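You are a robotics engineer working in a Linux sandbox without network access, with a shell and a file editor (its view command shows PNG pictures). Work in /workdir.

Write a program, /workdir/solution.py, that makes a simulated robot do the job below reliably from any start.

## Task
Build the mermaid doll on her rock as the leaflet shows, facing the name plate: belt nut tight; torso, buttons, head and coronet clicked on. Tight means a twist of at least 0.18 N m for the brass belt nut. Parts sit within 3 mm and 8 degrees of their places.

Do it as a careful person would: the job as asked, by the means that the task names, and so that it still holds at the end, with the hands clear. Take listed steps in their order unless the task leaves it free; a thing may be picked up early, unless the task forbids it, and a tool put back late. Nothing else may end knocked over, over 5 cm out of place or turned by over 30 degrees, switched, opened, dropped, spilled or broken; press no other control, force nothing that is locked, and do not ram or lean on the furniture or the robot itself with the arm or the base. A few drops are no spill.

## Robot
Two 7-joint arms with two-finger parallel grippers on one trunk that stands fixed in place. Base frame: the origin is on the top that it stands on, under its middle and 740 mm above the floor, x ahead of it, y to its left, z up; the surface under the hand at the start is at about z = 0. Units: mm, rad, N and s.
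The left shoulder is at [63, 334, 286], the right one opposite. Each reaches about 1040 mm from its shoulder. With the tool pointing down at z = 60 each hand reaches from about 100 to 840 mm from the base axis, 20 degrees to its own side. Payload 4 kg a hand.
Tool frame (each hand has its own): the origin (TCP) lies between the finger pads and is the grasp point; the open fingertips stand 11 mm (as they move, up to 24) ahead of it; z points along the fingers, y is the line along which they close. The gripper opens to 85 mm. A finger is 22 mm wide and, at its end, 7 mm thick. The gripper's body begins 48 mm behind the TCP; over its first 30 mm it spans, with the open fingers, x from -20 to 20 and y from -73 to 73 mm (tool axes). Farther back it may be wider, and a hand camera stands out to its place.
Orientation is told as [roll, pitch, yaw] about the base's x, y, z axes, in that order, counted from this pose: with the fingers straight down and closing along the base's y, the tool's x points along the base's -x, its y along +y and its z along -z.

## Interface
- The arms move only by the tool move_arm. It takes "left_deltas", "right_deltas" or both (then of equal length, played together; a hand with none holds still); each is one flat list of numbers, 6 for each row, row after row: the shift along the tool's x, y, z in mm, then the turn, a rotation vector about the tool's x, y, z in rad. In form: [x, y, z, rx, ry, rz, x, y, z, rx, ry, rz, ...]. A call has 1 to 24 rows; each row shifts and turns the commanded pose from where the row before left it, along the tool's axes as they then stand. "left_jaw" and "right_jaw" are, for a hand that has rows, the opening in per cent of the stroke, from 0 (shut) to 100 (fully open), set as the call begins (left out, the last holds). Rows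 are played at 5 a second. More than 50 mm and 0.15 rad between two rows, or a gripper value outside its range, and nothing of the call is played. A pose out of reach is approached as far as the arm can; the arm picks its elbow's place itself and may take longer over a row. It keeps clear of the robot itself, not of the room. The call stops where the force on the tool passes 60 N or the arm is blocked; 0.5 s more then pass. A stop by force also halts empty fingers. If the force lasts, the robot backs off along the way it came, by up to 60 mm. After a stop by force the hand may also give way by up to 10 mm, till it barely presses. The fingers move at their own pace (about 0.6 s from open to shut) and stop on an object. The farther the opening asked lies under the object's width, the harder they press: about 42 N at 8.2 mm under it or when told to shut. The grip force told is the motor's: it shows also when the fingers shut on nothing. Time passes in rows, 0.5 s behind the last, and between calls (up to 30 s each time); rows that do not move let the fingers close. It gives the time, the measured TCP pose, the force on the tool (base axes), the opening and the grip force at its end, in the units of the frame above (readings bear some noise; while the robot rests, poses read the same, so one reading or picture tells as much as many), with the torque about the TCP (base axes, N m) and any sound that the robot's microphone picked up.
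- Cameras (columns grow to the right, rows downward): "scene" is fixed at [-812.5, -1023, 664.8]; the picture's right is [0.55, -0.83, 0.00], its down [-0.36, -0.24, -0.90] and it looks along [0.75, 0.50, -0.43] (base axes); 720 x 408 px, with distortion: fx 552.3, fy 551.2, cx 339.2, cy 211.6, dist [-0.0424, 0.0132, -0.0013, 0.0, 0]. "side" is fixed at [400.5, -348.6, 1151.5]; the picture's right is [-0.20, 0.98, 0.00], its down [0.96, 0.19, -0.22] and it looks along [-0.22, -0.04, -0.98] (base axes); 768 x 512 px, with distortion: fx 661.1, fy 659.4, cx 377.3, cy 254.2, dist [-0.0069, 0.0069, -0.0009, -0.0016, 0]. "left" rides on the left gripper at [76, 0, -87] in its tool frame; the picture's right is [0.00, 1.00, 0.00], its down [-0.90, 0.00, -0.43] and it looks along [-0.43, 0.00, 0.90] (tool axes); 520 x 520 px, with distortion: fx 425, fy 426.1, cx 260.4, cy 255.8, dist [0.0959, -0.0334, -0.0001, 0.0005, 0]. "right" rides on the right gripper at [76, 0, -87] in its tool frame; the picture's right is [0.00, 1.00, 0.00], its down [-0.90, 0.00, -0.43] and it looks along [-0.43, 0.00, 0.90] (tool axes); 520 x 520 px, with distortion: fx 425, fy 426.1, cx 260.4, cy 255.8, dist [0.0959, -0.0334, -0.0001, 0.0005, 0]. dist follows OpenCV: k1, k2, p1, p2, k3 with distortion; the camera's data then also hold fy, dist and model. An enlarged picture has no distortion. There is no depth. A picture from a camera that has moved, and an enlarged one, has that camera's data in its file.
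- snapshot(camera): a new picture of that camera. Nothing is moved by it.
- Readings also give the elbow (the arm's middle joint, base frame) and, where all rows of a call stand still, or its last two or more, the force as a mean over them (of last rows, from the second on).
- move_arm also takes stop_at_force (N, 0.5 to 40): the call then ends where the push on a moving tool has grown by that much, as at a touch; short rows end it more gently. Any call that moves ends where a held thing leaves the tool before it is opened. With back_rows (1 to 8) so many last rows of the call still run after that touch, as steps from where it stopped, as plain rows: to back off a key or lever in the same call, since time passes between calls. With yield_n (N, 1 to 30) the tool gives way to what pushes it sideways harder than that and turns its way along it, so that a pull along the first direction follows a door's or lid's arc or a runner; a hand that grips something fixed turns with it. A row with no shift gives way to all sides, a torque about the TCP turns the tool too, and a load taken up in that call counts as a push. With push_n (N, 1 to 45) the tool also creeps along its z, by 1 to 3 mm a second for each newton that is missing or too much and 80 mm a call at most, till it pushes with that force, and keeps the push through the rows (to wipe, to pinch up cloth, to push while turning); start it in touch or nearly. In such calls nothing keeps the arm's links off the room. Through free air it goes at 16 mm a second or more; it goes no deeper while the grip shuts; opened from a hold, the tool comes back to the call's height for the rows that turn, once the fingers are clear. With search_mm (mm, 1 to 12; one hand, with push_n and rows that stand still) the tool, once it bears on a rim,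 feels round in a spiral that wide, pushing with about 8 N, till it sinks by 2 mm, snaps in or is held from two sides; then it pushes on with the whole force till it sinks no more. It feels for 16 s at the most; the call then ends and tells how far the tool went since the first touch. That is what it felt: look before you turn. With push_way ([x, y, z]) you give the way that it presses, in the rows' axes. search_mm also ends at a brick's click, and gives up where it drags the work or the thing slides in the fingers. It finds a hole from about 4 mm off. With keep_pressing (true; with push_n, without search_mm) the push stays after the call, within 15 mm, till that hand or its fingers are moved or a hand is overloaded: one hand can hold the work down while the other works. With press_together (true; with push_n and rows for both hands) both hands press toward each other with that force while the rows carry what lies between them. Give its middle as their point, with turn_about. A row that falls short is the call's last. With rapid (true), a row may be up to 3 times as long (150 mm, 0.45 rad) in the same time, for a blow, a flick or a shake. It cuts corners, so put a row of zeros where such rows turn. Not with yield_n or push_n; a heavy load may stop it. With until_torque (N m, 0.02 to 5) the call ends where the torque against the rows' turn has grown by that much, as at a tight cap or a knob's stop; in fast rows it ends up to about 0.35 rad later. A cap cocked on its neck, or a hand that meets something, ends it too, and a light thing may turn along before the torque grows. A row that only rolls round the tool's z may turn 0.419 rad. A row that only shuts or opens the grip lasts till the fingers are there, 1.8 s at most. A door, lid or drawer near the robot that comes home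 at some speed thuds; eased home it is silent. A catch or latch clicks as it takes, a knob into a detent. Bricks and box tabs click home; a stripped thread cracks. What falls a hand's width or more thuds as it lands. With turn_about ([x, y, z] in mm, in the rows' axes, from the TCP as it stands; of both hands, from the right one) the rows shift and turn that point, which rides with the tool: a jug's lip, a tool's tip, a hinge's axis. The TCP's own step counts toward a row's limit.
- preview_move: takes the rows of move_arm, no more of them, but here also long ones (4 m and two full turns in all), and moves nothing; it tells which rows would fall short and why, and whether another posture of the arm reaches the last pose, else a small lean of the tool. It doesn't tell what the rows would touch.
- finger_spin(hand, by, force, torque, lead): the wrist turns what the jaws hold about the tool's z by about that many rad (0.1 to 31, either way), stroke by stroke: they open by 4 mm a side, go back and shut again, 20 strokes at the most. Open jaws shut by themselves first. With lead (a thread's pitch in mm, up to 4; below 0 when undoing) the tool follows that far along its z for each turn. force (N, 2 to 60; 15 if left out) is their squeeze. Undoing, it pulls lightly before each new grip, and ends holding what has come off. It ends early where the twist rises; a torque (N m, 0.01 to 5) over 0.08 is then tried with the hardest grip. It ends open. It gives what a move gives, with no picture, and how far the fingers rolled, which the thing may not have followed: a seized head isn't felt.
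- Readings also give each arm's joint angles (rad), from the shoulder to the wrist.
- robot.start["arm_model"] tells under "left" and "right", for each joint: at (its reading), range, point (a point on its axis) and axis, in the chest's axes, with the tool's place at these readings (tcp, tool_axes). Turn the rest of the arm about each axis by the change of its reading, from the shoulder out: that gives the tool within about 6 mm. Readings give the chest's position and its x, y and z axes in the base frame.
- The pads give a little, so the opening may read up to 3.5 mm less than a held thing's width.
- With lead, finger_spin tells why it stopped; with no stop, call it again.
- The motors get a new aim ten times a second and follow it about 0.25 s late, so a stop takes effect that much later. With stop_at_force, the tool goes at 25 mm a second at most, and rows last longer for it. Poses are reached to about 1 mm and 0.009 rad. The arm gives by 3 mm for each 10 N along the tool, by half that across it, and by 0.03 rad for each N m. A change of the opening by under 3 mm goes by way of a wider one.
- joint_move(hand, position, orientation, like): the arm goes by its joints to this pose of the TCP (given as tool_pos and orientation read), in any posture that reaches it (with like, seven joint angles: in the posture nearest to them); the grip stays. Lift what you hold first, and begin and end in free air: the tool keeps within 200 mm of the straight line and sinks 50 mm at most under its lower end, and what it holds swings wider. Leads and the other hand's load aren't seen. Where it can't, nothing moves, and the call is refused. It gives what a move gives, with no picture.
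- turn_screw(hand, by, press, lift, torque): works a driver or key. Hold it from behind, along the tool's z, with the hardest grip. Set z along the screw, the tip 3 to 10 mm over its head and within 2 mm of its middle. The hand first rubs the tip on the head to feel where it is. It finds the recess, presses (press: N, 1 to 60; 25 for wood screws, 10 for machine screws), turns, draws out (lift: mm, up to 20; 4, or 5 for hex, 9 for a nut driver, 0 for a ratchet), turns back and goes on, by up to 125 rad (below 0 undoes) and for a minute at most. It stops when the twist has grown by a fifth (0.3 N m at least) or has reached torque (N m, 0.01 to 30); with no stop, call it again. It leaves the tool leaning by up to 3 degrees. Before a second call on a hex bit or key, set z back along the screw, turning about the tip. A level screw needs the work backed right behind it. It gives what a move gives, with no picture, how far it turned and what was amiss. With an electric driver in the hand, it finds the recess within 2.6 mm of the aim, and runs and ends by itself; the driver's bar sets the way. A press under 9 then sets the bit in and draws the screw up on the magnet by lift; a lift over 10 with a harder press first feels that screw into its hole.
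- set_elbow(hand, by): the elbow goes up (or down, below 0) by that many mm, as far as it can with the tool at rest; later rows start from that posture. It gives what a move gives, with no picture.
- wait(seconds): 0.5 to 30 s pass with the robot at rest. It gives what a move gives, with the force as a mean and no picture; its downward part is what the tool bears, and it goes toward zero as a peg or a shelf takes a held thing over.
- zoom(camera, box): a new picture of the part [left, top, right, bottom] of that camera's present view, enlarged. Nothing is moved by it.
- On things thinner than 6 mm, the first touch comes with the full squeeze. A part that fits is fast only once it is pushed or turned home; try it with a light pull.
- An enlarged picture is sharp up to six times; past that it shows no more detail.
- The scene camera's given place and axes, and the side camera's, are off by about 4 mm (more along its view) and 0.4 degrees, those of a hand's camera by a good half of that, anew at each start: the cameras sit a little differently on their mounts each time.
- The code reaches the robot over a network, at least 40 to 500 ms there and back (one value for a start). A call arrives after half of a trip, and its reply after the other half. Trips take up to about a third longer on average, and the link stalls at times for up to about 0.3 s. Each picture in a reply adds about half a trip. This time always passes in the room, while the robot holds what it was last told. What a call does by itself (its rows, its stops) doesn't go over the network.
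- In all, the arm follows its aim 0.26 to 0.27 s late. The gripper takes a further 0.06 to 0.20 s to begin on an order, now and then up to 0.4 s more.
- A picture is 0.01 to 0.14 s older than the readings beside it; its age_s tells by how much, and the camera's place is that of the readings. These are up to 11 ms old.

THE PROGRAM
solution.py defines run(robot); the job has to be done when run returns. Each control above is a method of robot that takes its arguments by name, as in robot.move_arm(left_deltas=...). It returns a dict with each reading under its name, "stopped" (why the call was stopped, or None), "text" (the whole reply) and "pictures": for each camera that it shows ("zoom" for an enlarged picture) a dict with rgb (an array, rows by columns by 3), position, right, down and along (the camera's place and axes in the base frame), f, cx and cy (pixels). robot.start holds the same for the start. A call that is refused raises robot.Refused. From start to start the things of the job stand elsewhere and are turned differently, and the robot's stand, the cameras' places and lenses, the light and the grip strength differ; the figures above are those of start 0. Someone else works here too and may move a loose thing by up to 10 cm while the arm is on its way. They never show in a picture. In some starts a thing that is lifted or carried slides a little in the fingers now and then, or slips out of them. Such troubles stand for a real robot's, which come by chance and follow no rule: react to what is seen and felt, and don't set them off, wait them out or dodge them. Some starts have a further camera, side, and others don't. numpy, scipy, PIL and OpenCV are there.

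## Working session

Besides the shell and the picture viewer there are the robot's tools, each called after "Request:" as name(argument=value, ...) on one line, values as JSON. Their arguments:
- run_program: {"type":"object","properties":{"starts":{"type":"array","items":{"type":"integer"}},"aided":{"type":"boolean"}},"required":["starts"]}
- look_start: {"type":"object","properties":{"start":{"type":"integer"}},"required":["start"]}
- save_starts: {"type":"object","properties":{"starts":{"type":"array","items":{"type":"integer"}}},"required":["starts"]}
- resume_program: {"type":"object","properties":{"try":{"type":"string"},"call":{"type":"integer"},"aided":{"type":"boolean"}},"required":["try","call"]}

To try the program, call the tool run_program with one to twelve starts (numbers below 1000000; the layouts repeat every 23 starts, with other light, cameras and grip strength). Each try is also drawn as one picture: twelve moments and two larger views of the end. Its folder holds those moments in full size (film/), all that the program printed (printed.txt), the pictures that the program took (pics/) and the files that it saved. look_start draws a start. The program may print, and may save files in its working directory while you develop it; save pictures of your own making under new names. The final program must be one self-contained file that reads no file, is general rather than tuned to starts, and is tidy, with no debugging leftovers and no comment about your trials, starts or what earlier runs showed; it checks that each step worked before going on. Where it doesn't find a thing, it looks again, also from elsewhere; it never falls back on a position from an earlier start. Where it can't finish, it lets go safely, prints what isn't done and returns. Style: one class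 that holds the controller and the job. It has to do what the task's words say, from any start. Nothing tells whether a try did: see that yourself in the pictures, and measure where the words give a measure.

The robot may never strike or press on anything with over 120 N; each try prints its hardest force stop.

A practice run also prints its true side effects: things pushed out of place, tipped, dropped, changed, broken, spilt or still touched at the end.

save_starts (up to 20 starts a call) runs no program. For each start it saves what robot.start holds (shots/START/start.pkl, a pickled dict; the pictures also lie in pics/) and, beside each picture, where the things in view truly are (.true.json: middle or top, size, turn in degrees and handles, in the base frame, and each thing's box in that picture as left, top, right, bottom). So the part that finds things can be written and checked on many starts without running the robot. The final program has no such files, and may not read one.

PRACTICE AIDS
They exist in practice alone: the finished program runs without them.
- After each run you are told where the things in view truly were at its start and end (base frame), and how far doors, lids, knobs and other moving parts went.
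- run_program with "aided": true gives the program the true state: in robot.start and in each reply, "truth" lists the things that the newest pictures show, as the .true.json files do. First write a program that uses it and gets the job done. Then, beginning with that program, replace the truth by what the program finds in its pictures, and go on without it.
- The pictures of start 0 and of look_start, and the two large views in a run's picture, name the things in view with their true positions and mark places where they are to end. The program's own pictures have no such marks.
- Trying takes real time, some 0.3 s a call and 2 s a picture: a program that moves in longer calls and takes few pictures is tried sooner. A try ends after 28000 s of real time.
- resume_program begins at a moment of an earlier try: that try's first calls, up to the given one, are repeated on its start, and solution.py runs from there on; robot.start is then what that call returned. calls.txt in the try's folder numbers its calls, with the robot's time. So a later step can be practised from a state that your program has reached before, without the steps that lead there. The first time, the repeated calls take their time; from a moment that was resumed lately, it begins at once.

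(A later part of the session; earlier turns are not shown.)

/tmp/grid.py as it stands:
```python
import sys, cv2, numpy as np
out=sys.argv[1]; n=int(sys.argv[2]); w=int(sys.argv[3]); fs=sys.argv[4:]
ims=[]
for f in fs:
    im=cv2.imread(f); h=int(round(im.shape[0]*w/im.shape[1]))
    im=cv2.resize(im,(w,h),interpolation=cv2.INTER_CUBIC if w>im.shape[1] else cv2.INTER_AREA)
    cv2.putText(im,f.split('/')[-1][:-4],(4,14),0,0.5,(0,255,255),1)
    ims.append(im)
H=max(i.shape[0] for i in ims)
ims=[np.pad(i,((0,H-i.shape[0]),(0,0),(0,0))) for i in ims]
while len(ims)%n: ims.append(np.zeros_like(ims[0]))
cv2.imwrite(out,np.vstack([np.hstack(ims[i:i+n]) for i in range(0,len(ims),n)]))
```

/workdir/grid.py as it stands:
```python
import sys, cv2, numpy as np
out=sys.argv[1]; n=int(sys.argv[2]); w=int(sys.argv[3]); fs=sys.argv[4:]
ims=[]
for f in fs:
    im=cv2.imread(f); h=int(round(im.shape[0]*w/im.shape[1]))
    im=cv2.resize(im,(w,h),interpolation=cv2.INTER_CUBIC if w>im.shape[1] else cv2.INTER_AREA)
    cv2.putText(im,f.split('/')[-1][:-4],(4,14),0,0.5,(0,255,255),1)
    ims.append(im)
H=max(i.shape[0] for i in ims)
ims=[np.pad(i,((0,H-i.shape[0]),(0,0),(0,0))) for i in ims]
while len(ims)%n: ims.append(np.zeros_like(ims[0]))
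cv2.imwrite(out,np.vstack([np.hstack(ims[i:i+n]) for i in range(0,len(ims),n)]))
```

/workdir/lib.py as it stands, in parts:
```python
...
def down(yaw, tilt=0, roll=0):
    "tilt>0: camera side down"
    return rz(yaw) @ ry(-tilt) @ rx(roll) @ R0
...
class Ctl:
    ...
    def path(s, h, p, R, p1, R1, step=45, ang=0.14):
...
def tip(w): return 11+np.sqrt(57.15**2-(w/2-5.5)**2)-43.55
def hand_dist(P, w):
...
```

```bash
cd /workdir; cat tools/model0.py; cat tools/refine.py; cat solution.py; ls runs/009_start1 | tr '\n' ' '; ls start0/pics
```

```text
S={}
S['purple']=[('purple','lathe',0,0,1,[12.,0,15.,10.,16.5,21.,15.,24])]
S['blue']=[('blue','lathe',0,0,1,[16.,0,19.,10.,21.,21.,19.,24])]
S['teal']=[('teal','lathe',0,0,1,[20.,0,23.,10.,25.,21.,23.,24])]
S['green']=[('green','lathe',0,0,1,[24.,0,26.,10.,27.,21.,25.,24])]
S['frill']=[('yellow','lathe',0,0,1,[26.5,0,26.5,10]),('yellow','round',18,'prism',0,10,[26.,-3.5,28.5,0,26.,3.5,20,0])]
S['nut']=[('brass','lathe',0,0,1,[13.,0,13.8,0.8,13.8,11.2,13.,12])]
S['urchin']=[('white','lathe',0,0,1,[11.,0,14.,4.,15.,9.,13.5,14.,9.,17.5,4.,19])]
S['star']=[('orange','lathe',0,0,1,[9.,0,10.,5.,9.,10.,6.,14]),('orange','round',5,'tube',[9.,0,7.,5.,19.5,0,2.5,2.])]
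S['coral']=[('red','lathe',0,0,1,[10.,0,10.,11.,6.,15.]),('red','tube',[0,0,14.,4.,0.,0.,30.,3.6,-1.5,0.,44.,3.2,-1.5,-0.4,57.,2.8]),
 ('red','tube',[1.,0.,26.,2.8,8.,0.4,32.,2.6,11.,0.4,42.,2.2]),('red','tube',[0.,1.,42.,2.8,5.,7.,49.,2.6,6.1,9.6,59.5,2.2]),
 ('red','tube',[0.,1.,32.,2.8,-4.,7.,38.,2.6,-5.7,9.8,47.5,2.2]),('red','tube',[-1.,-1.,37.,2.8,-4.5,-7.,42.,2.6,-5.9,-10.,52.,2.2])]
S['weed']=[('weed','lathe',0,0,1,[10.,0,10.,10.,6.,14.]),('weed','tube',[3.,0.,14.,2.,7.5,-1.,28.,3.6,5.,1.,42.,3.4,5.2,1.,52.,3.,8.3,2.4,68.,1.2]),
 ('weed','tube',[-1.,2.,14.,2.,-5.9,4.6,28.,3.6,-3.,5.,42.,3.2,-6.5,6.,55.,1.4]),('weed','tube',[-1.,-2.,14.,2.,-2.,-7.,26.,3.4,-3.,-6.,37.,2.8,-1.8,-9.,46.5,1.2])]
S['fin']=[('pink','lathe',0,0,1,[11.,0,12.,1.,12.,11.,11.,12]),('pink','egg',0,-17.,6.,10.,11.,6.,0),('pink','mirror','egg',22.,-42.,5.5,31.,14.,5.,-57.)]
S['torso']=[('skin','lathe',0,0,0.8,[13.,0,15.,10.,17.5,30.,18.,42.,15.,50.,9.,55.]),('skin','lathe',0,0,1,[7.5,54.,7.5,61.]),('skin','mirror','box',15,33.,-6.,6.,38.,44.),
 ('brass','mirror','box',25.3,30.,-2.3,2.3,43,60.),('wood','lathe',0,0,1,[4.,60,4.,76.,3.,78.]),('purple','mirror','egg',8.,-12.,34.,8.,3.,6.,20.)]
S['head']=[('skin','lathe',0,0,1,[9.,0,15.,6.,19.,16.,20.,28.,18.,37.,12.,43.,5.,45.]),('skin','egg',0,-20.,20.,2.,2.5,3.5,0),('brass','lathe',0,0,1,[2.3,44,2.3,59.,1.5,60.])]
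S['wig']=[('yarn','lathe',0,0,1,[23.,-10.,20.,-4.,15.,0.,4,2.]),('yarn','arc',-5.,45.,2,[15.,0.,23.,-8.,26.5,-20.,26.5,-38.,23,-38.,21,-14.]),
 ('yarn','arc',135.,185.,2,[15.,0.,23.,-8.,26.5,-20.,26.5,-38.,23,-38.,21,-14.]),('yarn','arc',45,135,4,[15.,0.,23.,-8.,26.5,-20.,26.5,-54.,23,-54.,21,-14.])]
S['rarm']=[('skin','lathe',0,0,1,[7.,0,8.,1.5,8.,8.5,7.,10.]),('skin','tube',[-12.,0.,4.,5.,-16.,2.,-14.,5.5,-17.,0.,-28.,5.3,-15.5,-10.,-38.,4.3,-14.5,-19.,-44.,3.5]),('skin','egg',-14.,-27.,-47.,3.2,7.,5.5,0),
 ('hand','prism',-57,-45,[-15,-30,-12,-30,-11,-43,-15,-43])]
S['neck']=[('silver','lathe',0,0,1,[10.5,0,10.5,7]),('white','round',14,'tube',[11.,0,3.5,2.4])]
S['crown']=[('mirror','lathe',0,0,1,[9.,0,9.,13.]),('silver','lathe',0,0,1,[9.,13.,8.8,14.]),('white','round',8,'tube',[7.5,0,15.,1.7])]
S['butt']=[('button','lathe',0,0,1,[7.5,0,8.,1.,8.,7.,6.5,9.5,3.,10.5])]
S['rock']=[('brass','lathe',0,0,1,[3.,27.,3.,152.,2.3,153.5]),('brass','lathe',0,0,1,[2.25,153,2.25,175.,1.3,177.]),
 ('brass','mirror','lathe',69.5,-29.,1,[2.,27.,2.,36.,1.,38.]),('brass','mirror','lathe',71.,22.,1,[2.,27.,2.,36.,1.,38.]),('yellow','box',-25.,25.,-86.,-82.,5.,20.),('rock','lathe',0,0,0.75,[108,0,108,15,100,27])]
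POSE=dict(purple=(183,428,0,0),blue=(452,266,0,0),teal=(394,346,0,0),green=(371,264,0,0),frill=(492,329,0,-97),nut=(416,424,0,0),urchin=(537,392,0,0),star=(234,336,0,-134),coral=(320,357,0,-99),
 weed=(310.1,427.9,0,-134),fin=(195.4,239.5,0,-126),torso=(267.9,-69,8,-111),head=(243.7,-131.3,8,-111),wig=(221.2,-189.7,75,-111),rarm=(339.9,-130.9,77,-111),neck=(161,-110,8,-111),crown=(142.8,-159.5,8,-111),butt=(179.7,-59.9,8,0),rock=(279,101,0,-99))
import sys; sys.path.insert(0,'/workdir'); sys.path.insert(0,'/workdir/tools')
from dev import *
import glob, copy
from model0 import S,POSE
def getp(e):
    return [x for a in e for x in getp(a)] if isinstance(e,(list,tuple)) else [e] if isinstance(e,float) else []
def setp(e,it):
    return type(e)(setp(a,it) for a in e) if isinstance(e,(list,tuple)) else float(next(it)) if isinstance(e,float) else e
def refine(name,views,ent,pose,pspread,spans=(3,2,1.5,1,1,0.8,0.8),sig=2.0,others=()):
    p0=np.array(getp(ent)); n=len(p0); nv=len(views)
    x=np.zeros(n+6+3*nv); sp=np.r_[np.full(n,sig),np.maximum(np.array(pspread)*np.repeat([1,np.pi/180],3),1e-5),np.full(3*nv,0.2)]
    def pts(x): return [p for c,*e in setp(ent,iter(p0+x[:n])) for p in M.solid(*e)]
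    for span in spans:
        sh=M.shape(setp(ent,iter(p0+x[:n]))); T=pose@M.twist(x[n:n+6]); P=pts(x); off=np.cumsum([0]+[len(p) for p in P]); P=np.vstack(P)
        dP=[(np.vstack(pts(x+e*0.01))-P)/0.01 for e in np.eye(len(x))[:n]]
        rows=[];O=[];Wt=[]
        for k,v in enumerate(views):
            Tk=M.shifted(T,x[n+6+3*k:n+9+3*k]); L=M.outline(v,sh,Tk,others)
            if len(L['points'])<4: continue
            wh,w=M.edges(v,L,span); src=L['source']; a=off[src[:,0].astype(int)]+src[:,1].astype(int); b=off[src[:,0].astype(int)]+src[:,2].astype(int); t=src[:,3:]
            seen=M.carry(v['inverse']@Tk,L['points']); pull=np.c_[L['normals'],-(L['normals']*seen[:,:2]).sum(1)/seen[:,2]]*v['f']/seen[:,2:]/L['scale']
            pw=pull@v['inverse'][:3,:3]; pl=pw@T[:3,:3]; J=np.zeros((len(a),len(x)))
            for i in range(n): J[:,i]=((dP[i][a]*(1-t)+dP[i][b]*t)*pl).sum(1)
            J[:,n:n+3]=pl; J[:,n+3:n+6]=np.cross(L['points'],pl); J[:,n+6+3*k:n+9+3*k]=pw
            rows.append(J);O.append(wh/L['scale']);Wt.append(w)
        J,O,Wt=map(np.concatenate,(rows,O,Wt)); st=np.zeros(len(x))
        for s in np.maximum(np.array([.6,.5,.4,.3,.25])*span,0.2):
            be=Wt*np.exp(-.5*((O-(J@st)[:,None])/s)**2); tot=be.sum(1); tr=tot/(tot+.25)/s**2/4; aim=(be*O).sum(1)/(tot+1e-9)
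            st=np.linalg.solve((J.T*tr)@J+np.diag(sp**-2.*(1+2)),J.T@(tr*aim)-x/sp**2)
        x+=st
    score=(Wt*np.exp(-.5*((O-(J@st)[:,None])/.3)**2)).max(1).mean()
    return setp(ent,iter((p0+x[:n]).round(1))),pose@M.twist(x[n:n+6]),score
def vs(name):
    pats={'rock':['rock_?','rockl_?','rodtop_?']}.get(name,[name+'_?'])
    return [sview(os.path.basename(f)[:-4]) for p in pats for f in sorted(glob.glob(f'/workdir/runs/009_start1/{p}.pkl'))]
if __name__=='__main__':
    out=pickle.load(open('/workdir/tools/models.pkl','rb')) if os.path.exists('/workdir/tools/models.pkl') else {}
    ims=[]
    for name in sys.argv[1:]:
        V=vs(name); sp=[2,2,0,0,0,{'frill':8,'neck':8,'crown':8,'rock':1}.get(name,0)]
        if name=='rarm': sp=[2,2,0,0,0,0]
        T=M.frame(*POSE[name]); 
        if name=='rarm': T=T@M.frame(pitch=-3,roll=2.5); sp=[2,2,1,3,3,0]
        if name=='wig': sp=[.3,.3,0,0,0,0]
        e,T,sc=refine(name,V,S[name],T,sp)
        out[name]=(e,T); print(name,'%.2f'%sc,T[:3,3].round(1),Rot.from_matrix(T[:3,:3]).as_euler('ZYX',degrees=True).round(1),e)
        sh=M.shape(e); ims+=[overlay(v,[(sh,T)],260) for v in (V[1:4] if len(V)>3 else V+V)[:3]] if name!='rock' else [overlay(V[i],[(sh,T)],260) for i in (1,5,8)]
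    pickle.dump(out,open('/workdir/tools/models.pkl','wb')); sheet(ims,6)
import sys, os
sys.path.insert(0,'/workdir')
from lib import *
def run(robot):
    c = Ctl(robot); truth=robot.start['truth']; T={t['name']:t for t in truth}
    O=np.vstack([room(truth),cyl(270,-70,35,90),cyl(246,-130,20,70)])
    c.go('right', [250,-600,380], down(-20))
    c.go('left', [380,250,330], down(0))
    def ok(p,R):
        q=ik('left',p,R)
        return q is not None and ik('left',np.array([p[0],p[1],max(330,p[2])]),R) is not None and abs(q[6])<2.8 and abs(q[5])<1.9 and abs(q[4])<2.5 and q[3]<2.4 and hand_dist((O-p)@R,85).min()>22 and p[2]>60
    def goto(p,R):
        p0,R0_=c.pose('left')
        if abs(c.q('left')[2])>0.7 or not all(hand_dist((O-a)@b,85).min()>20 and ik('left',a,b) is not None for a,b in c.path('left',p0,R0_,p,R,20,0.07)):
            H=330
            c.go('left',[p0[0],p0[1],max(H,p0[2])],R0_)
            ph=np.array([p[0],p[1],max(H,p[2])]); q=ik('left',ph,R)
            r=c.upd(robot.joint_move(hand='left',position=list(map(float,ph)),orientation=list(map(float,R2ori(R))),like=list(map(float,q)))); print('jm',q,c.q('left'),r['time'])
        c.go('left',p,R,still=2)
    def view(name,X,yaw,el,dist,items):
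        for dy,de in sorted([(a,b) for a in range(-40,41,10) for b in range(0,30,5)],key=lambda a:abs(a[0])+2*a[1]):
            p,R=lookpose(X,yaw+dy,min(el+de,88),dist)
            if ok(p,R): break
        else: print('none',name); return
        goto(p,R); print(name,yaw+dy,el+de,c.q('left'))
        for n,Y,size in items: c.zoomat('left',np.array(Y,float),size,f'{n}_{name}')
    rock=np.array([279,101,28.])
    for i,(yaw,el,d) in enumerate([(0,85,340),(60,50,330),(130,60,330),(200,45,330),(270,80,330)]):
        view(f'{i}',rock,yaw,el,d,[('rock',rock,240)])
    for i,(yaw,el,d) in enumerate([(280,30,260),(200,30,260),(80,30,260)]):
        view(f'{i}',rock+[0,0,100],yaw,el,d,[('rodtop',rock+[0,0,125],70),('rockl',rock+[0,0,20],200)])
    C=lambda n:T[n]['centre']
    tray=[('torso',(268,-68,48),100),('head',(246,-130,40),80),('wig',C('red yarn wig'),85),('rarm',C('right doll arm'),90),('larm',C('left doll arm'),90)]
    small=[('neck',C('pearl necklace'),45),('crown',(144,-152,16),45),('butt',(183,-48,12),75)]
    for i,(yaw,el) in enumerate([(-20,85),(-30,40),(250,25),(160,30),(70,30)]):
        view(f'{i}',np.array([250,-135,45.]),yaw,el,300,tray+small+[('tray',(245,-135,30),300)])
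    g1=[('coral',C('red coral'),75),('weed',C('felt seaweed'),85),('star',C('orange starfish'),55),('teal',C('teal tail section'),65),('nut',C('brass belt nut'),45),('purple',C('purple tail section'),50)]
    for i,(yaw,el) in enumerate([(90,88),(100,25),(180,25),(270,25),(0,40)]):
        view(f'{i}',np.array([310,385,20.]),yaw,el,290,g1)
    g2=[('green',C('green tail section'),70),('blue',C('blue tail section'),58),('frill',C('yellow hip frill'),72),('urchin',C('white sea urchin'),48)]
    for i,(yaw,el) in enumerate([(90,88),(60,30),(290,30)]):
        view(f'{i}',np.array([455,320,10.]),yaw,el,280,g2)
    for i,(yaw,el) in enumerate([(180,80),(200,30),(130,30)]):
        view(f'{i}',np.array(C('pink tail fin')),yaw,el,280,[('fin',C('pink tail fin'),110)])
    A,B,D=np.array([[530, 280, 3], [460, -139, 3], [676, 256, 265.]])
    L=lambda u,v:A+u*(B-A)+v*(D-A)
    view('0',L(0.75,0.25),-9,30,300,[('above',L(0.88,0.2),90),('final',L(0.69,0.24),130),('finalb',L(0.69,0.14),85)])
above_0.pkl above_0.png blue_0.pkl blue_0.png blue_1.pkl blue_1.png blue_2.pkl blue_2.png butt_0.pkl butt_0.png butt_1.pkl butt_1.png butt_2.pkl butt_2.png butt_3.pkl butt_3.png butt_4.pkl butt_4.png calls.txt coral_0.pkl coral_0.png coral_1.pkl coral_1.png coral_2.pkl coral_2.png coral_3.pkl coral_3.png coral_4.pkl coral_4.png crown_0.pkl crown_0.png crown_1.pkl crown_1.png crown_2.pkl crown_2.png crown_3.pkl crown_3.png crown_4.pkl crown_4.png film film.png fin_1.pkl fin_1.png fin_2.pkl fin_2.png final_0.pkl final_0.png finalb_0.pkl finalb_0.png frill_0.pkl frill_0.png frill_1.pkl frill_1.png frill_2.pkl frill_2.png green_0.pkl green_0.png green_1.pkl green_1.png green_2.pkl green_2.png head_0.pkl head_0.png head_1.pkl head_1.png head_2.pkl head_2.png head_3.pkl head_3.png head_4.pkl head_4.png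 larm_0.pkl larm_0.png larm_1.pkl larm_1.png larm_2.pkl larm_2.png larm_3.pkl larm_3.png larm_4.pkl larm_4.png neck_0.pkl neck_0.png neck_1.pkl neck_1.png neck_2.pkl neck_2.png neck_3.pkl neck_3.png neck_4.pkl neck_4.png nut_0.pkl nut_0.png nut_1.pkl nut_1.png nut_2.pkl nut_2.png nut_3.pkl nut_3.png nut_4.pkl nut_4.png pics printed.txt purple_0.pkl purple_0.png purple_1.pkl purple_1.png purple_2.pkl purple_2.png purple_3.pkl purple_3.png purple_4.pkl purple_4.png rarm_0.pkl rarm_0.png rarm_1.pkl rarm_1.png rarm_2.pkl rarm_2.png rarm_3.pkl rarm_3.png rarm_4.pkl rarm_4.png rock_0.pkl rock_0.png rock_1.pkl rock_1.png rock_2.pkl rock_2.png rock_3.pkl rock_3.png rock_4.pkl rock_4.png rockl_0.pkl rockl_0.png rockl_1.pkl rockl_1.png rockl_2.pkl rockl_2.png rodtop_0.pkl rodtop_0.png rodtop_1.pkl rodtop_1.png rodtop_2.pkl rodtop_2.png solution.py star_0.pkl star_0.png star_1.pkl star_1.png star_2.pkl star_2.png star_3.pkl star_3.png star_4.pkl star_4.png teal_0.pkl teal_0.png teal_1.pkl teal_1.png teal_2.pkl teal_2.png teal_3.pkl teal_3.png teal_4.pkl teal_4.png torso_0.pkl torso_0.png torso_1.pkl torso_1.png torso_2.pkl torso_2.png torso_3.pkl torso_3.png torso_4.pkl torso_4.png tray_0.pkl tray_0.png tray_1.pkl tray_1.png tray_2.pkl tray_2.png tray_3.pkl tray_3.png tray_4.pkl tray_4.png urchin_0.pkl urchin_0.png urchin_1.pkl urchin_1.png urchin_2.pkl urchin_2.png weed_0.pkl weed_0.png weed_1.pkl weed_1.png weed_2.pkl weed_2.png weed_3.pkl weed_3.png weed_4.pkl weed_4.png wig_0.pkl wig_0.png wig_1.pkl wig_1.png wig_2.pkl wig_2.png wig_3.pkl wig_3.png wig_4.pkl wig_4.png 000_left.json
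000_left.png
000_right.json
000_right.png
000_scene.json
000_scene.png
000_side.json
000_side.png
```

View /workdir/start0/pics/000_side.png

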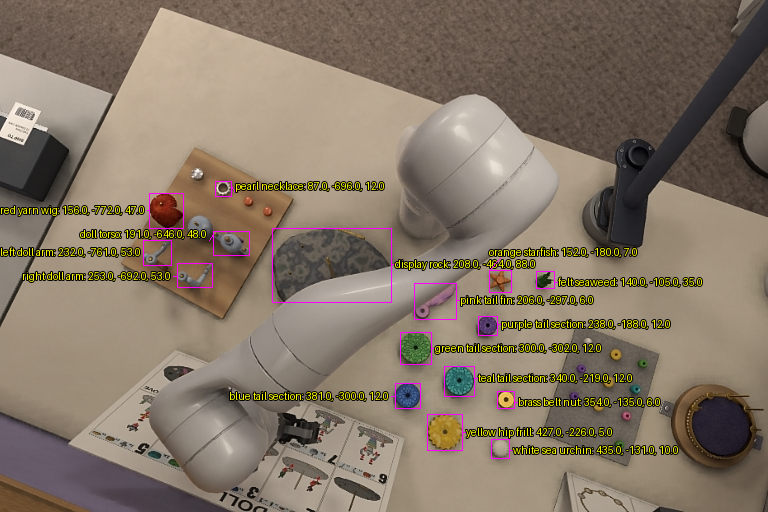

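View /workdir/start0/pics/000_scene.png

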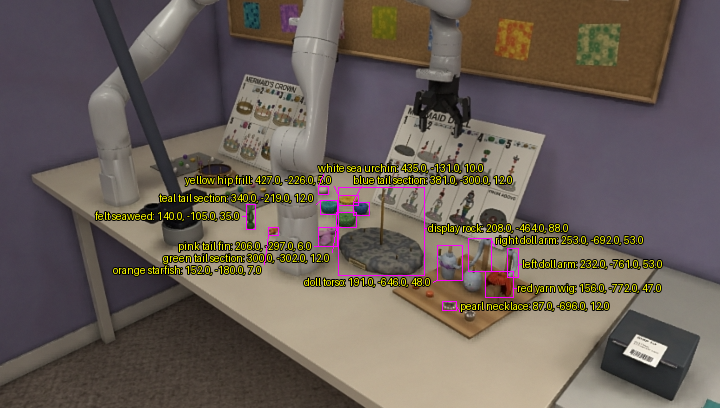

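```bash
cd /workdir; time python3 tools/refine.py torso head wig rarm neck crown butt; python3 grid.py /tmp/h.png 3 520 runs/009_start1/above_0.png runs/009_start1/final_0.png runs/009_start1/finalb_0.png runs/009_start1/tray_0.png runs/009_start1/tray_1.png runs/009_start1/frill_0.png
```

```text
torso 0.64 [267.5 -69.2   8. ] [-111.   -0.    0.] [('skin', 'lathe', 0, 0, 0.8, [13.7, 0, 15.0, 8.3, 17.4, 30.9, 18.1, 41.2, 17.8, 49.6, 8.8, 54.6]), ('skin', 'lathe', 0, 0, 1, [7.5, 54.0, 7.2, 63.0]), ('skin', 'mirror', 'box', 15, 32.3, -5.8, 5.7, 37.2, 41.7), ('brass', 'mirror', 'box', 25.5, 30.1, -2.4, 2.3, 43, 58.9), ('wood', 'lathe', 0, 0, 1, [3.7, 60, 3.8, 76.7, 3.4, 78.6]), ('purple', 'mirror', 'egg', 9.4, -12.8, 34.7, 7.2, 2.3, 5.3, 17.7)]
head 0.66 [ 243.6 -131.3    8. ] [-111.   -0.    0.] [('skin', 'lathe', 0, 0, 1, [10.0, 0, 15.3, 5.8, 19.5, 15.4, 20.3, 26.3, 19.3, 34.9, 15.3, 42.3, 5.0, 45.0]), ('skin', 'egg', 0, -19.6, 20.2, 1.9, 2.1, 2.7, 0), ('brass', 'lathe', 0, 0, 1, [2.4, 44, 2.3, 58.8, 1.6, 60.4])]
wig 0.59 [ 221.2 -189.8   75. ] [-111.    0.    0.] [('yarn', 'lathe', 0, 0, 1, [22.7, -8.7, 19.3, -2.5, 15.3, 0.9, 4, 2.0]), ('yarn', 'arc', -5.0, 45.0, 2, [16.3, 0.4, 23.3, -8.0, 27.9, -20.4, 26.9, -37.6, 23, -35.9, 21, -14.0]), ('yarn', 'arc', 134.5, 184.6, 2, [14.3, -0.2, 22.6, -8.2, 28.0, -19.8, 26.8, -36.8, 23, -39.1, 21, -14.0]), ('yarn', 'arc', 45, 135, 4, [16.7, -0.1, 23.2, -8.3, 28.1, -21.4, 27.5, -53.4, 23, -54.6, 21, -14.0])]
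rarm 0.68 [ 339.5 -131.1   76. ] [-111.    -1.8    0.1] [('skin', 'lathe', 0, 0, 1, [7.2, 0, 8.2, 2.2, 8.1, 8.1, 6.9, 10.2]), ('skin', 'tube', [-11.8, 0.1, 2.7, 5.4, -15.7, 0.6, -13.0, 5.5, -17.7, -0.5, -28.7, 4.9, -17.3, -8.3, -36.6, 4.5, -16.1, -19.4, -43.0, 3.6]), ('skin', 'egg', -15.0, -27.4, -46.5, 3.1, 7.6, 5.4, 0), ('hand', 'prism', -57, -45, [-15, -30, -12, -30, -11, -43, -15, -43])]
neck 0.35 [ 161.2 -110.4    8. ] [-109.7    0.     0. ] [('silver', 'lathe', 0, 0, 1, [7.4, 0, 11.5, 7]), ('white', 'round', 14, 'tube', [11.6, 0, 4.1, 2.0])]
crown 0.58 [ 142.1 -159.5    8. ] [-110.9    0.     0. ] [('mirror', 'lathe', 0, 0, 1, [9.0, 0, 9.0, 13.0]), ('silver', 'lathe', 0, 0, 1, [10.4, 11.8, 9.3, 13.1]), ('white', 'round', 8, 'tube', [8.5, 0, 13.8, 1.7])]
butt 0.59 [180.  -61.1   8. ] [ 0.  0. -0.] [('button', 'lathe', 0, 0, 1, [7.6, 0, 7.9, 0.7, 8.0, 7.4, 6.4, 8.9, 3.0, 10.5])]
real	0m7.853s
user	0m10.771s
sys	0m0.203s
```

View /tmp/g.png

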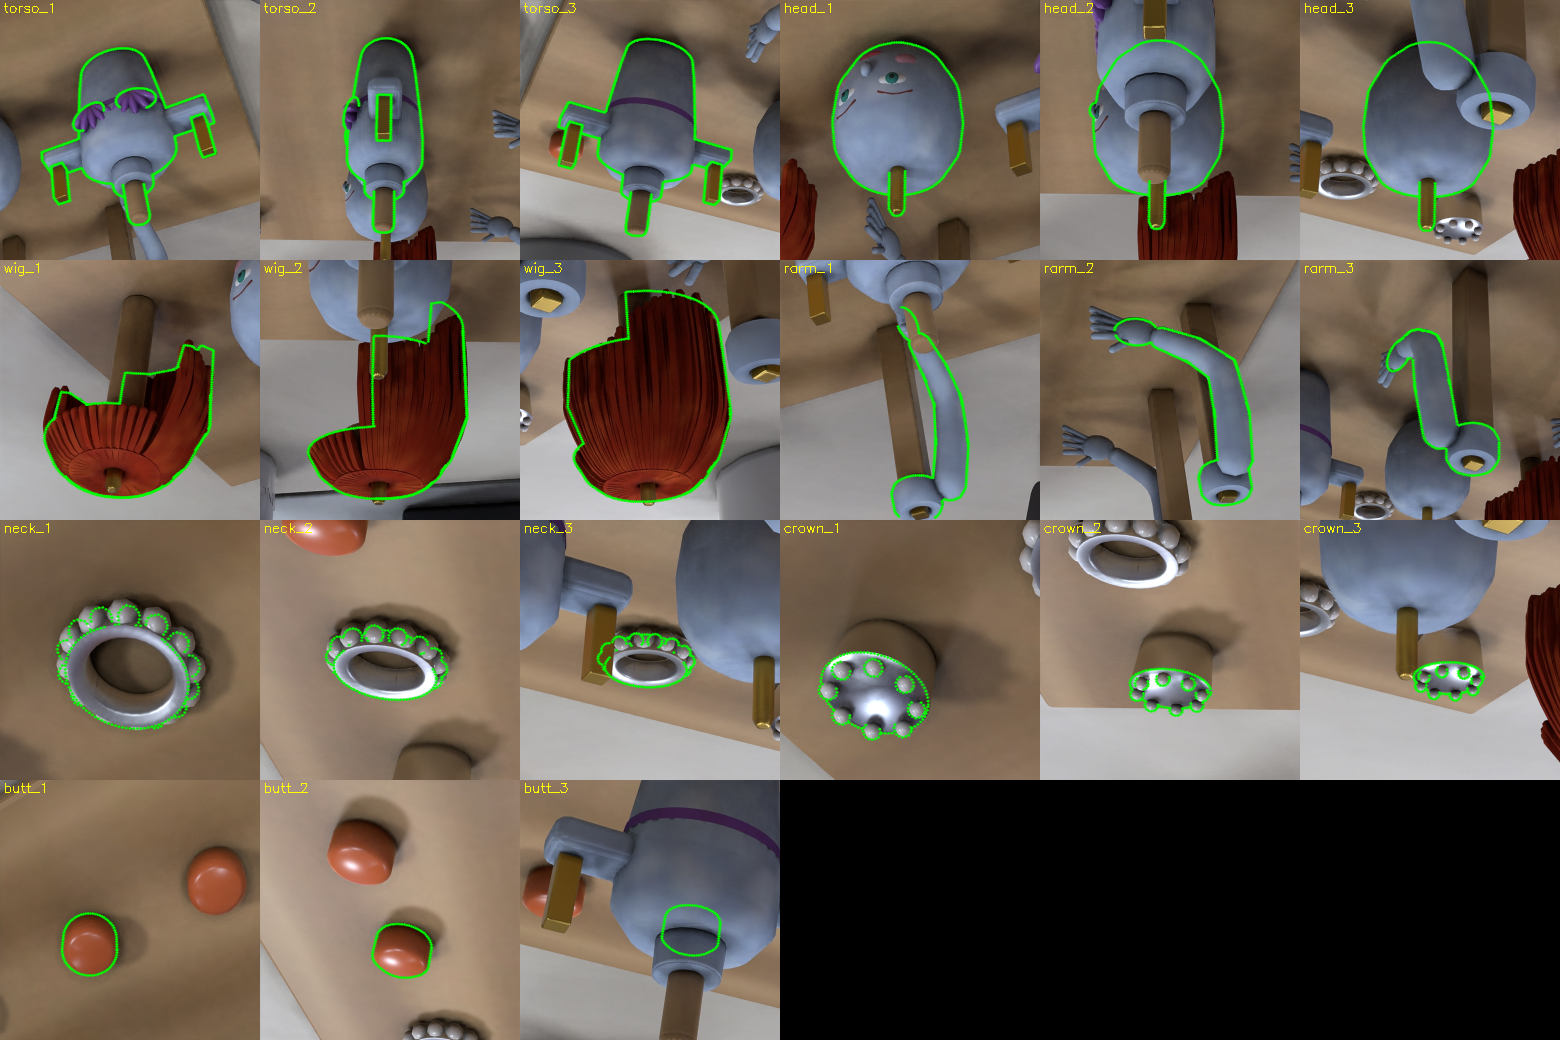

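View /tmp/h.png

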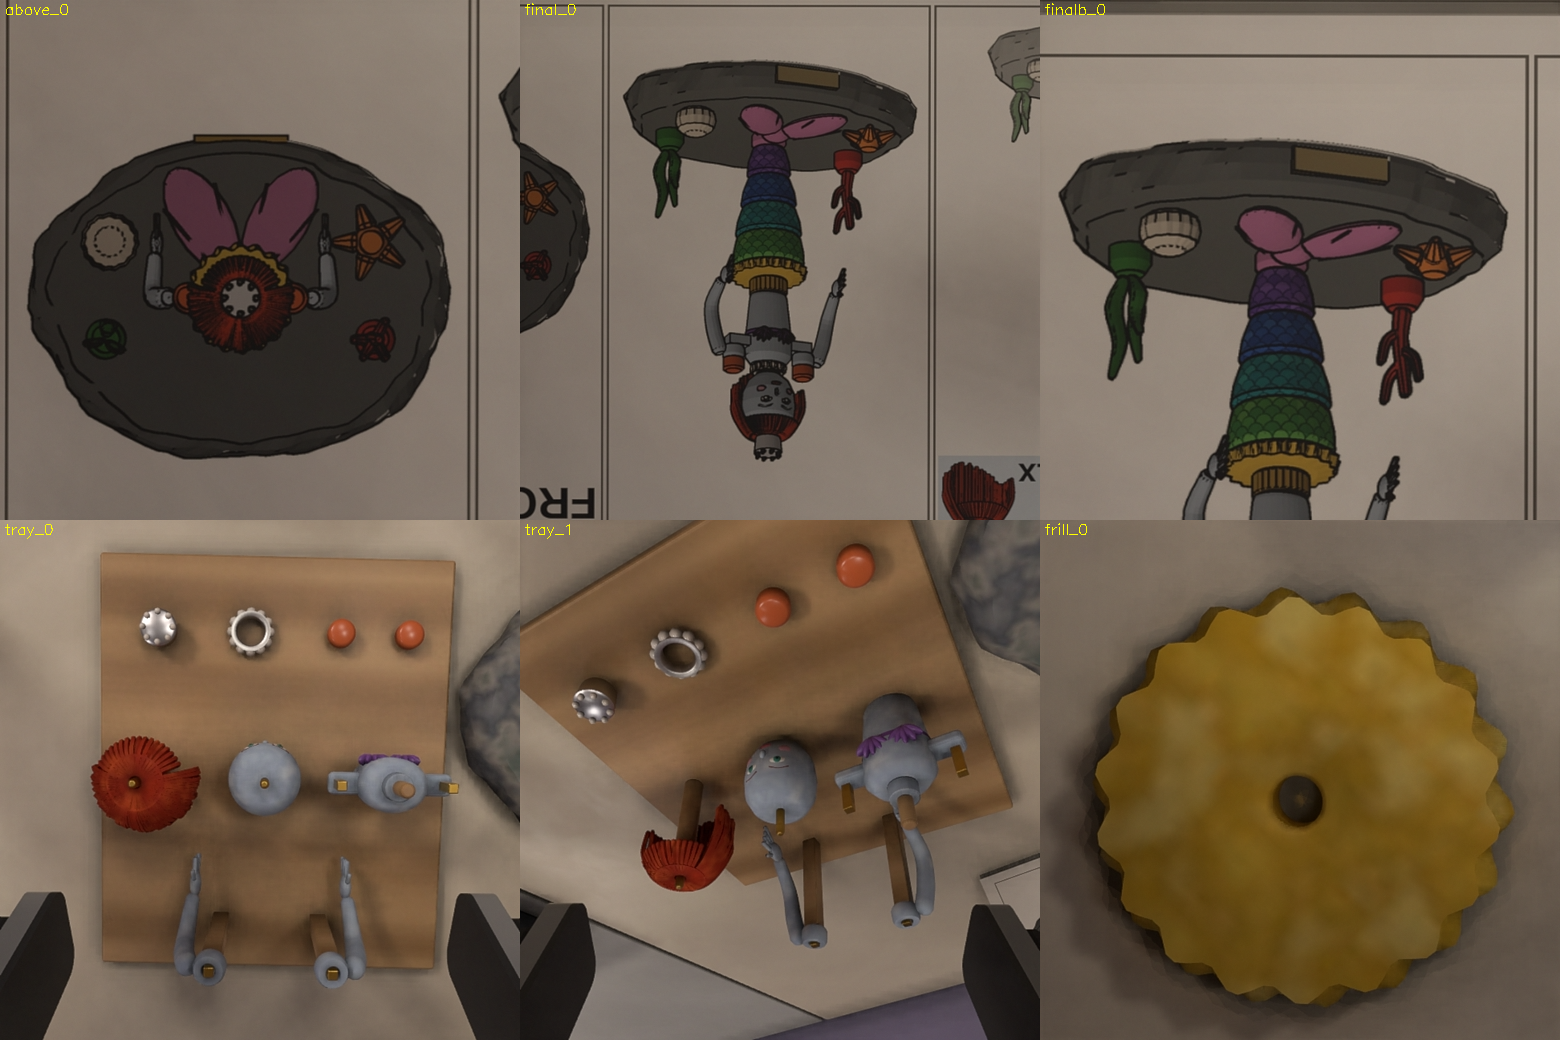

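```bash
cd /workdir; cat > /tmp/t.py <<'E'
import sys; sys.path.insert(0,'/workdir')
from lib import *
for w in (26,50):
  print('w',w)
  for tilt in (-60,-55,-50,-45,-40,-35,-30,-25,-20,-15,0,15,20,25,30,35,40,45):
    R=down(0,tilt); row=[]
    for ox in (-25,-17,-8,0,8,17,25):
        # grip point 6 mm above the fingertip
        g=np.array([ox,0,tip(w)-7.]); z=np.arange(15,200.)
        P=g+np.outer(z,R.T@[0,0,1.]); d=hand_dist(P,w)-3
        i=np.flatnonzero(d<2); row.append(int(z[i[0]]) if len(i) else 999)
    low=min(((np.array(c)-[0,0,tip(w)-7])@R.T)[2] for c in ([96,0,-81],[-56,0,-81],[38,0,-92],[-38,0,-92],[20,0,-48],[-20,0,-48]))
    print(tilt,row,'low %.0f'%low)
E
python3 /tmp/t.py; ls runs/007_start1 | grep png | tr '\n' ' '; cat runs/008_start1/solution.py | head -50; cat runs/008_start1/printed.txt | head -50
```

```text
w 26
-60 [999, 999, 999, 999, 999, 999, 999] low 1
-55 [999, 999, 999, 999, 999, 999, 999] low 10
-50 [145, 145, 999, 999, 999, 999, 999] low 20
-45 [60, 132, 132, 132, 999, 999, 999] low 30
-40 [55, 55, 122, 122, 122, 122, 999] low 37
-35 [52, 52, 52, 114, 114, 114, 114] low 42
-30 [49, 49, 49, 117, 108, 108, 108] low 46
-25 [47, 47, 47, 47, 119, 104, 103] low 51
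-20 [45, 45, 45, 45, 47, 120, 101] low 54
-15 [44, 44, 44, 44, 44, 117, 117] low 58
0 [105, 43, 43, 43, 43, 43, 105] low 65
15 [97, 97, 44, 44, 44, 44, 44] low 58
20 [101, 100, 47, 45, 45, 45, 45] low 54
25 [999, 999, 103, 47, 47, 47, 47] low 48
30 [999, 999, 999, 108, 49, 49, 49] low 37
35 [999, 999, 999, 999, 52, 52, 52] low 25
40 [999, 999, 999, 999, 999, 55, 55] low 13
45 [999, 999, 999, 999, 999, 999, 60] low 1
w 50
-60 [999, 999, 999, 999, 999, 999, 999] low -1
-55 [999, 999, 999, 999, 999, 999, 999] low 9
-50 [141, 141, 999, 999, 999, 999, 999] low 18
-45 [60, 128, 128, 128, 999, 999, 999] low 28
-40 [55, 55, 118, 118, 118, 118, 999] low 35
-35 [52, 52, 52, 111, 111, 111, 111] low 39
-30 [49, 49, 49, 117, 105, 105, 105] low 44
-25 [47, 47, 47, 47, 119, 101, 100] low 48
-20 [45, 45, 45, 45, 47, 117, 99] low 52
-15 [44, 44, 44, 44, 44, 114, 114] low 55
0 [102, 43, 43, 43, 43, 43, 102] low 62
15 [94, 94, 44, 44, 44, 44, 44] low 55
20 [97, 96, 47, 45, 45, 45, 45] low 52
25 [999, 102, 100, 47, 47, 47, 47] low 46
30 [999, 999, 999, 105, 49, 49, 49] low 34
35 [999, 999, 999, 999, 52, 52, 52] low 23
40 [999, 999, 999, 999, 999, 55, 55] low 11
45 [999, 999, 999, 999, 999, 999, 60] low -1
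f85.png f85_h.png film.png g00.png g00_h.png g20.png g20_h.png g40.png g40_h.png g60.png g60_h.png g85.png g85_h.png side1.png side1_h.png side2.png side2_h.png import sys, os
sys.path.insert(0,'/workdir')
from lib import *
def run(robot):
    c = Ctl(robot); truth=robot.start['truth']; T={t['name']:t for t in truth}
    O=np.vstack([room(truth),cyl(270,-70,35,90),cyl(246,-130,20,70)])
    c.go('right', [250,-600,380], down(-20))
    c.go('left', [380,250,330], down(0))
    def ok(p,R):
        q=ik('left',p,R)
        return q is not None and abs(q[6])<2.8 and abs(q[5])<1.9 and abs(q[4])<2.5 and q[3]<2.4 and hand_dist((O-p)@R,85).min()>22 and p[2]>60
    def goto(p,R):
        p0,R0_=c.pose('left')
        if not all(hand_dist((O-a)@b,85).min()>20 and ik('left',a,b) is not None for a,b in c.path('left',p0,R0_,p,R,20,0.07)):
            H=300
            c.go('left',[p0[0],p0[1],max(H,p0[2])],R0_); c.go('left',[p[0],p[1],H],R)
        c.go('left',p,R,still=2)
    def view(name,X,yaw,el,dist,items):
        for dy,de in sorted([(a,b) for a in range(-40,41,10) for b in range(0,30,5)],key=lambda a:abs(a[0])+2*a[1]):
            p,R=lookpose(X,yaw+dy,min(el+de,88),dist)
            if ok(p,R): break
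        else: print('none',name); return
        goto(p,R); print(name,yaw+dy,el+de)
        for n,Y,size in items: c.zoomat('left',np.array(Y,float),size,f'{n}_{name}')
    rock=np.array([279,101,28.])
    for i,(yaw,el,d) in enumerate([(0,85,340),(60,50,330),(130,60,330),(200,45,330),(270,80,330)]):
        view(f'{i}',rock,yaw,el,d,[('rock',rock,240)])
    for i,(yaw,el,d) in enumerate([(280,30,260),(200,30,260),(80,30,260)]):
        view(f'{i}',rock+[0,0,100],yaw,el,d,[('rodtop',rock+[0,0,125],70),('rockl',rock+[0,0,20],200)])
    C=lambda n:T[n]['centre']
    tray=[('torso',(268,-68,48),100),('head',(246,-130,40),80),('wig',C('red yarn wig'),85),('rarm',C('right doll arm'),90),('larm',C('left doll arm'),90)]
    small=[('neck',C('pearl necklace'),45),('crown',(144,-152,16),45),('butt',(183,-48,12),75)]
    for i,(yaw,el) in enumerate([(-20,85),(-30,40),(250,25),(160,30),(70,30)]):
        view(f'{i}',np.array([250,-135,45.]),yaw,el,300,tray+small+[('tray',(245,-135,30),300)])
    g1=[('coral',C('red coral'),75),('weed',C('felt seaweed'),85),('star',C('orange starfish'),55),('teal',C('teal tail section'),65),('nut',C('brass belt nut'),45),('purple',C('purple tail section'),50)]
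    for i,(yaw,el) in enumerate([(90,88),(100,25),(180,25),(270,25),(0,40)]):
        view(f'{i}',np.array([310,385,20.]),yaw,el,290,g1)
    g2=[('green',C('green tail section'),70),('blue',C('blue tail section'),58),('frill',C('yellow hip frill'),72),('urchin',C('white sea urchin'),48)]
    for i,(yaw,el) in enumerate([(90,88),(60,30),(290,30)]):
        view(f'{i}',np.array([455,320,10.]),yaw,el,280,g2)
    for i,(yaw,el) in enumerate([(180,80),(200,30),(130,30)]):
        view(f'{i}',np.array(C('pink tail fin')),yaw,el,280,[('fin',C('pink tail fin'),110)])
    A,B,D=np.array([[530, 280, 3], [460, -139, 3], [676, 256, 265.]])
    L=lambda u,v:A+u*(B-A)+v*(D-A)
    view('0',L(0.75,0.25),-9,30,300,[('above',L(0.88,0.2),90),('final',L(0.69,0.24),130),('finalb',L(0.69,0.14),85)])
0 0 85
short [42.37 59.   25.36] [ 3.06 -0.76  1.57  1.82  0.61  1.47  1.06]
1 60 50
short [-55.96  17.61   7.44] [ 3.06 -0.67  1.68  1.8   0.56  1.41  0.84]
2 130 60
3 200 45
short [ 5.9   3.52 -2.87] [ 3.06 -0.59  1.7   1.86  0.61  1.5  -3.06]
4 270 80
0 270 30
1 200 30
short [71.87 85.43  0.1 ] [ 3.06 -0.91  1.67  1.61  0.65  1.64 -0.9 ]
2 80 30
short [ 68.57 213.3   -6.58] [ 3.06 -0.89  1.69  1.61  0.63  1.62 -0.86]
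0 -20 85
Traceback (most recent call last):
  File "solution.py", line 34, in run
    view(f'{i}',np.array([250,-135,45.]),yaw,el,300,tray+small+[('tray',(245,-135,30),300)])
    ~~~~^^^^^^^^^^^^^^^^^^^^^^^^^^^^^^^^^^^^^^^^^^^^^^^^^^^^^^^^^^^^^^^^^^^^^^^^^^^^^^^^^^^^
  File "solution.py", line 24, in view
    for n,Y,size in items: c.zoomat('left',np.array(Y,float),size,f'{n}_{name}')
                           ~~~~~~~~^^^^^^^^^^^^^^^^^^^^^^^^^^^^^^^^^^^^^^^^^^^^^
  File "/workdir/lib.py", line 96, in zoomat
    return s.zoom(h, [u-w, v-w, u+w, v+w], name)
           ~~~~~~^^^^^^^^^^^^^^^^^^^^^^^^^^^^^^^
  File "/workdir/lib.py", line 86, in zoom
    p = s.upd(s.r.zoom(camera=h, box=[float(b) for b in box]))['pictures']['zoom']
              ~~~~~~~~^^^^^^^^^^^^^^^^^^^^^^^^^^^^^^^^^^^^^^^
Refused: -19.59927963724408 is not a number from 0 to 520
```

```bash
cd /workdir; python3 grid.py /tmp/h.png 4 400 runs/007_start1/{g85,g40,g00,f85,side1,side2,g85_h,g20_h}.png; grep -n "def \|snap\|zoom" runs/007_start1/solution.py | head -30; cat runs/007_start1/printed.txt | head -60
```

```text
4:def run(robot):
11:    def z(name,dz,half):
12:        u,v = proj(sc,P+[0,0,dz]); v=max(v,half*0.57); c.zoom('scene',[u-half,v-half*0.57,u+half,v+half*0.57],name); c.snap('right',name+'_h')
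19:    def cam():
20:        p=c.snap('right'); return p['position']
85 85.1 0.0 19.2
60 59.9 0.0 22.0
40 40.0 0.1 24.8
20 20.0 0.0 27.4
0 0.0 29.7 30.1
(0, 0, 0) [0. 0. 0.] [0. 0. 0.] [ 0.87 -0.32  1.  ] 34.9
(0.4, 0, 0) [0.88 0.58 0.1 ] [0.88 0.58 0.1 ] [1.79 0.71 1.1 ] 37.2
(0.4, 0, 0) [0.48 0.58 0.1 ] [0.48 0.58 0.1 ] [1.33 0.58 1.1 ] 39.5
(-0.4, 0, 0) [0.88 0.58 0.1 ] [0.88 0.58 0.1 ] [1.73 0.58 1.1 ] 41.9
(-0.4, 0, 0) [1.28 0.58 0.1 ] [1.28 0.58 0.1 ] [2.13 0.58 1.1 ] 44.2
(0, 0.5, 0) [1.28 0.08 0.1 ] [1.28 0.08 0.1 ] [2.13 0.08 1.1 ] 46.6
(0, -0.5, 0) [1.28 0.58 0.1 ] [ 0.94 -0.51  0.2 ] [2.13 0.58 1.1 ] 49.0
(0, 0, -0.5) [ 0.81 -0.44 -0.5 ] [ 0.81 -0.44 -0.5 ] [ 1.9  -0.79  0.7 ] 51.4
(0, 0, 0.5) [ 0.87 -0.32  0.1 ] [ 0.9  -0.41 -0.  ] [ 1.77 -0.73  1.5 ] 53.7
(0, 0, -20) [ 1.23 -0.63 -0.9 ] [ 1.23 -0.63 -0.7 ] [ 1.84 -0.84  0.3 ] 56.0
(0, 0, 20) [ 1.23 -0.71 -0.3 ] [ 1.23 -0.71 -0.4 ] [ 1.87 -1.01  1.1 ] 58.5
(30, 0, 0) [ 0.51 -0.23 -0.6 ] [ 0.57 -0.1  -0.7 ] [ 1.52 -0.07  0.4 ] 60.9
(-30, 0, 0) [ 0.48 -0.14 -0.6 ] [ 0.48 -0.14 -0.5 ] [ 1.01 -0.69  0.6 ] 63.2
(0, 30, 0) [-0.35 -0.78  0.52] [-0.35 -0.78  0.62] [ 0.5  -0.78  1.62] 65.6
(0, -30, 0) [-0.43 -0.27  0.7 ] [-0.47 -0.18  0.6 ] [ 0.47 -0.69  2.  ] 68.0
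```

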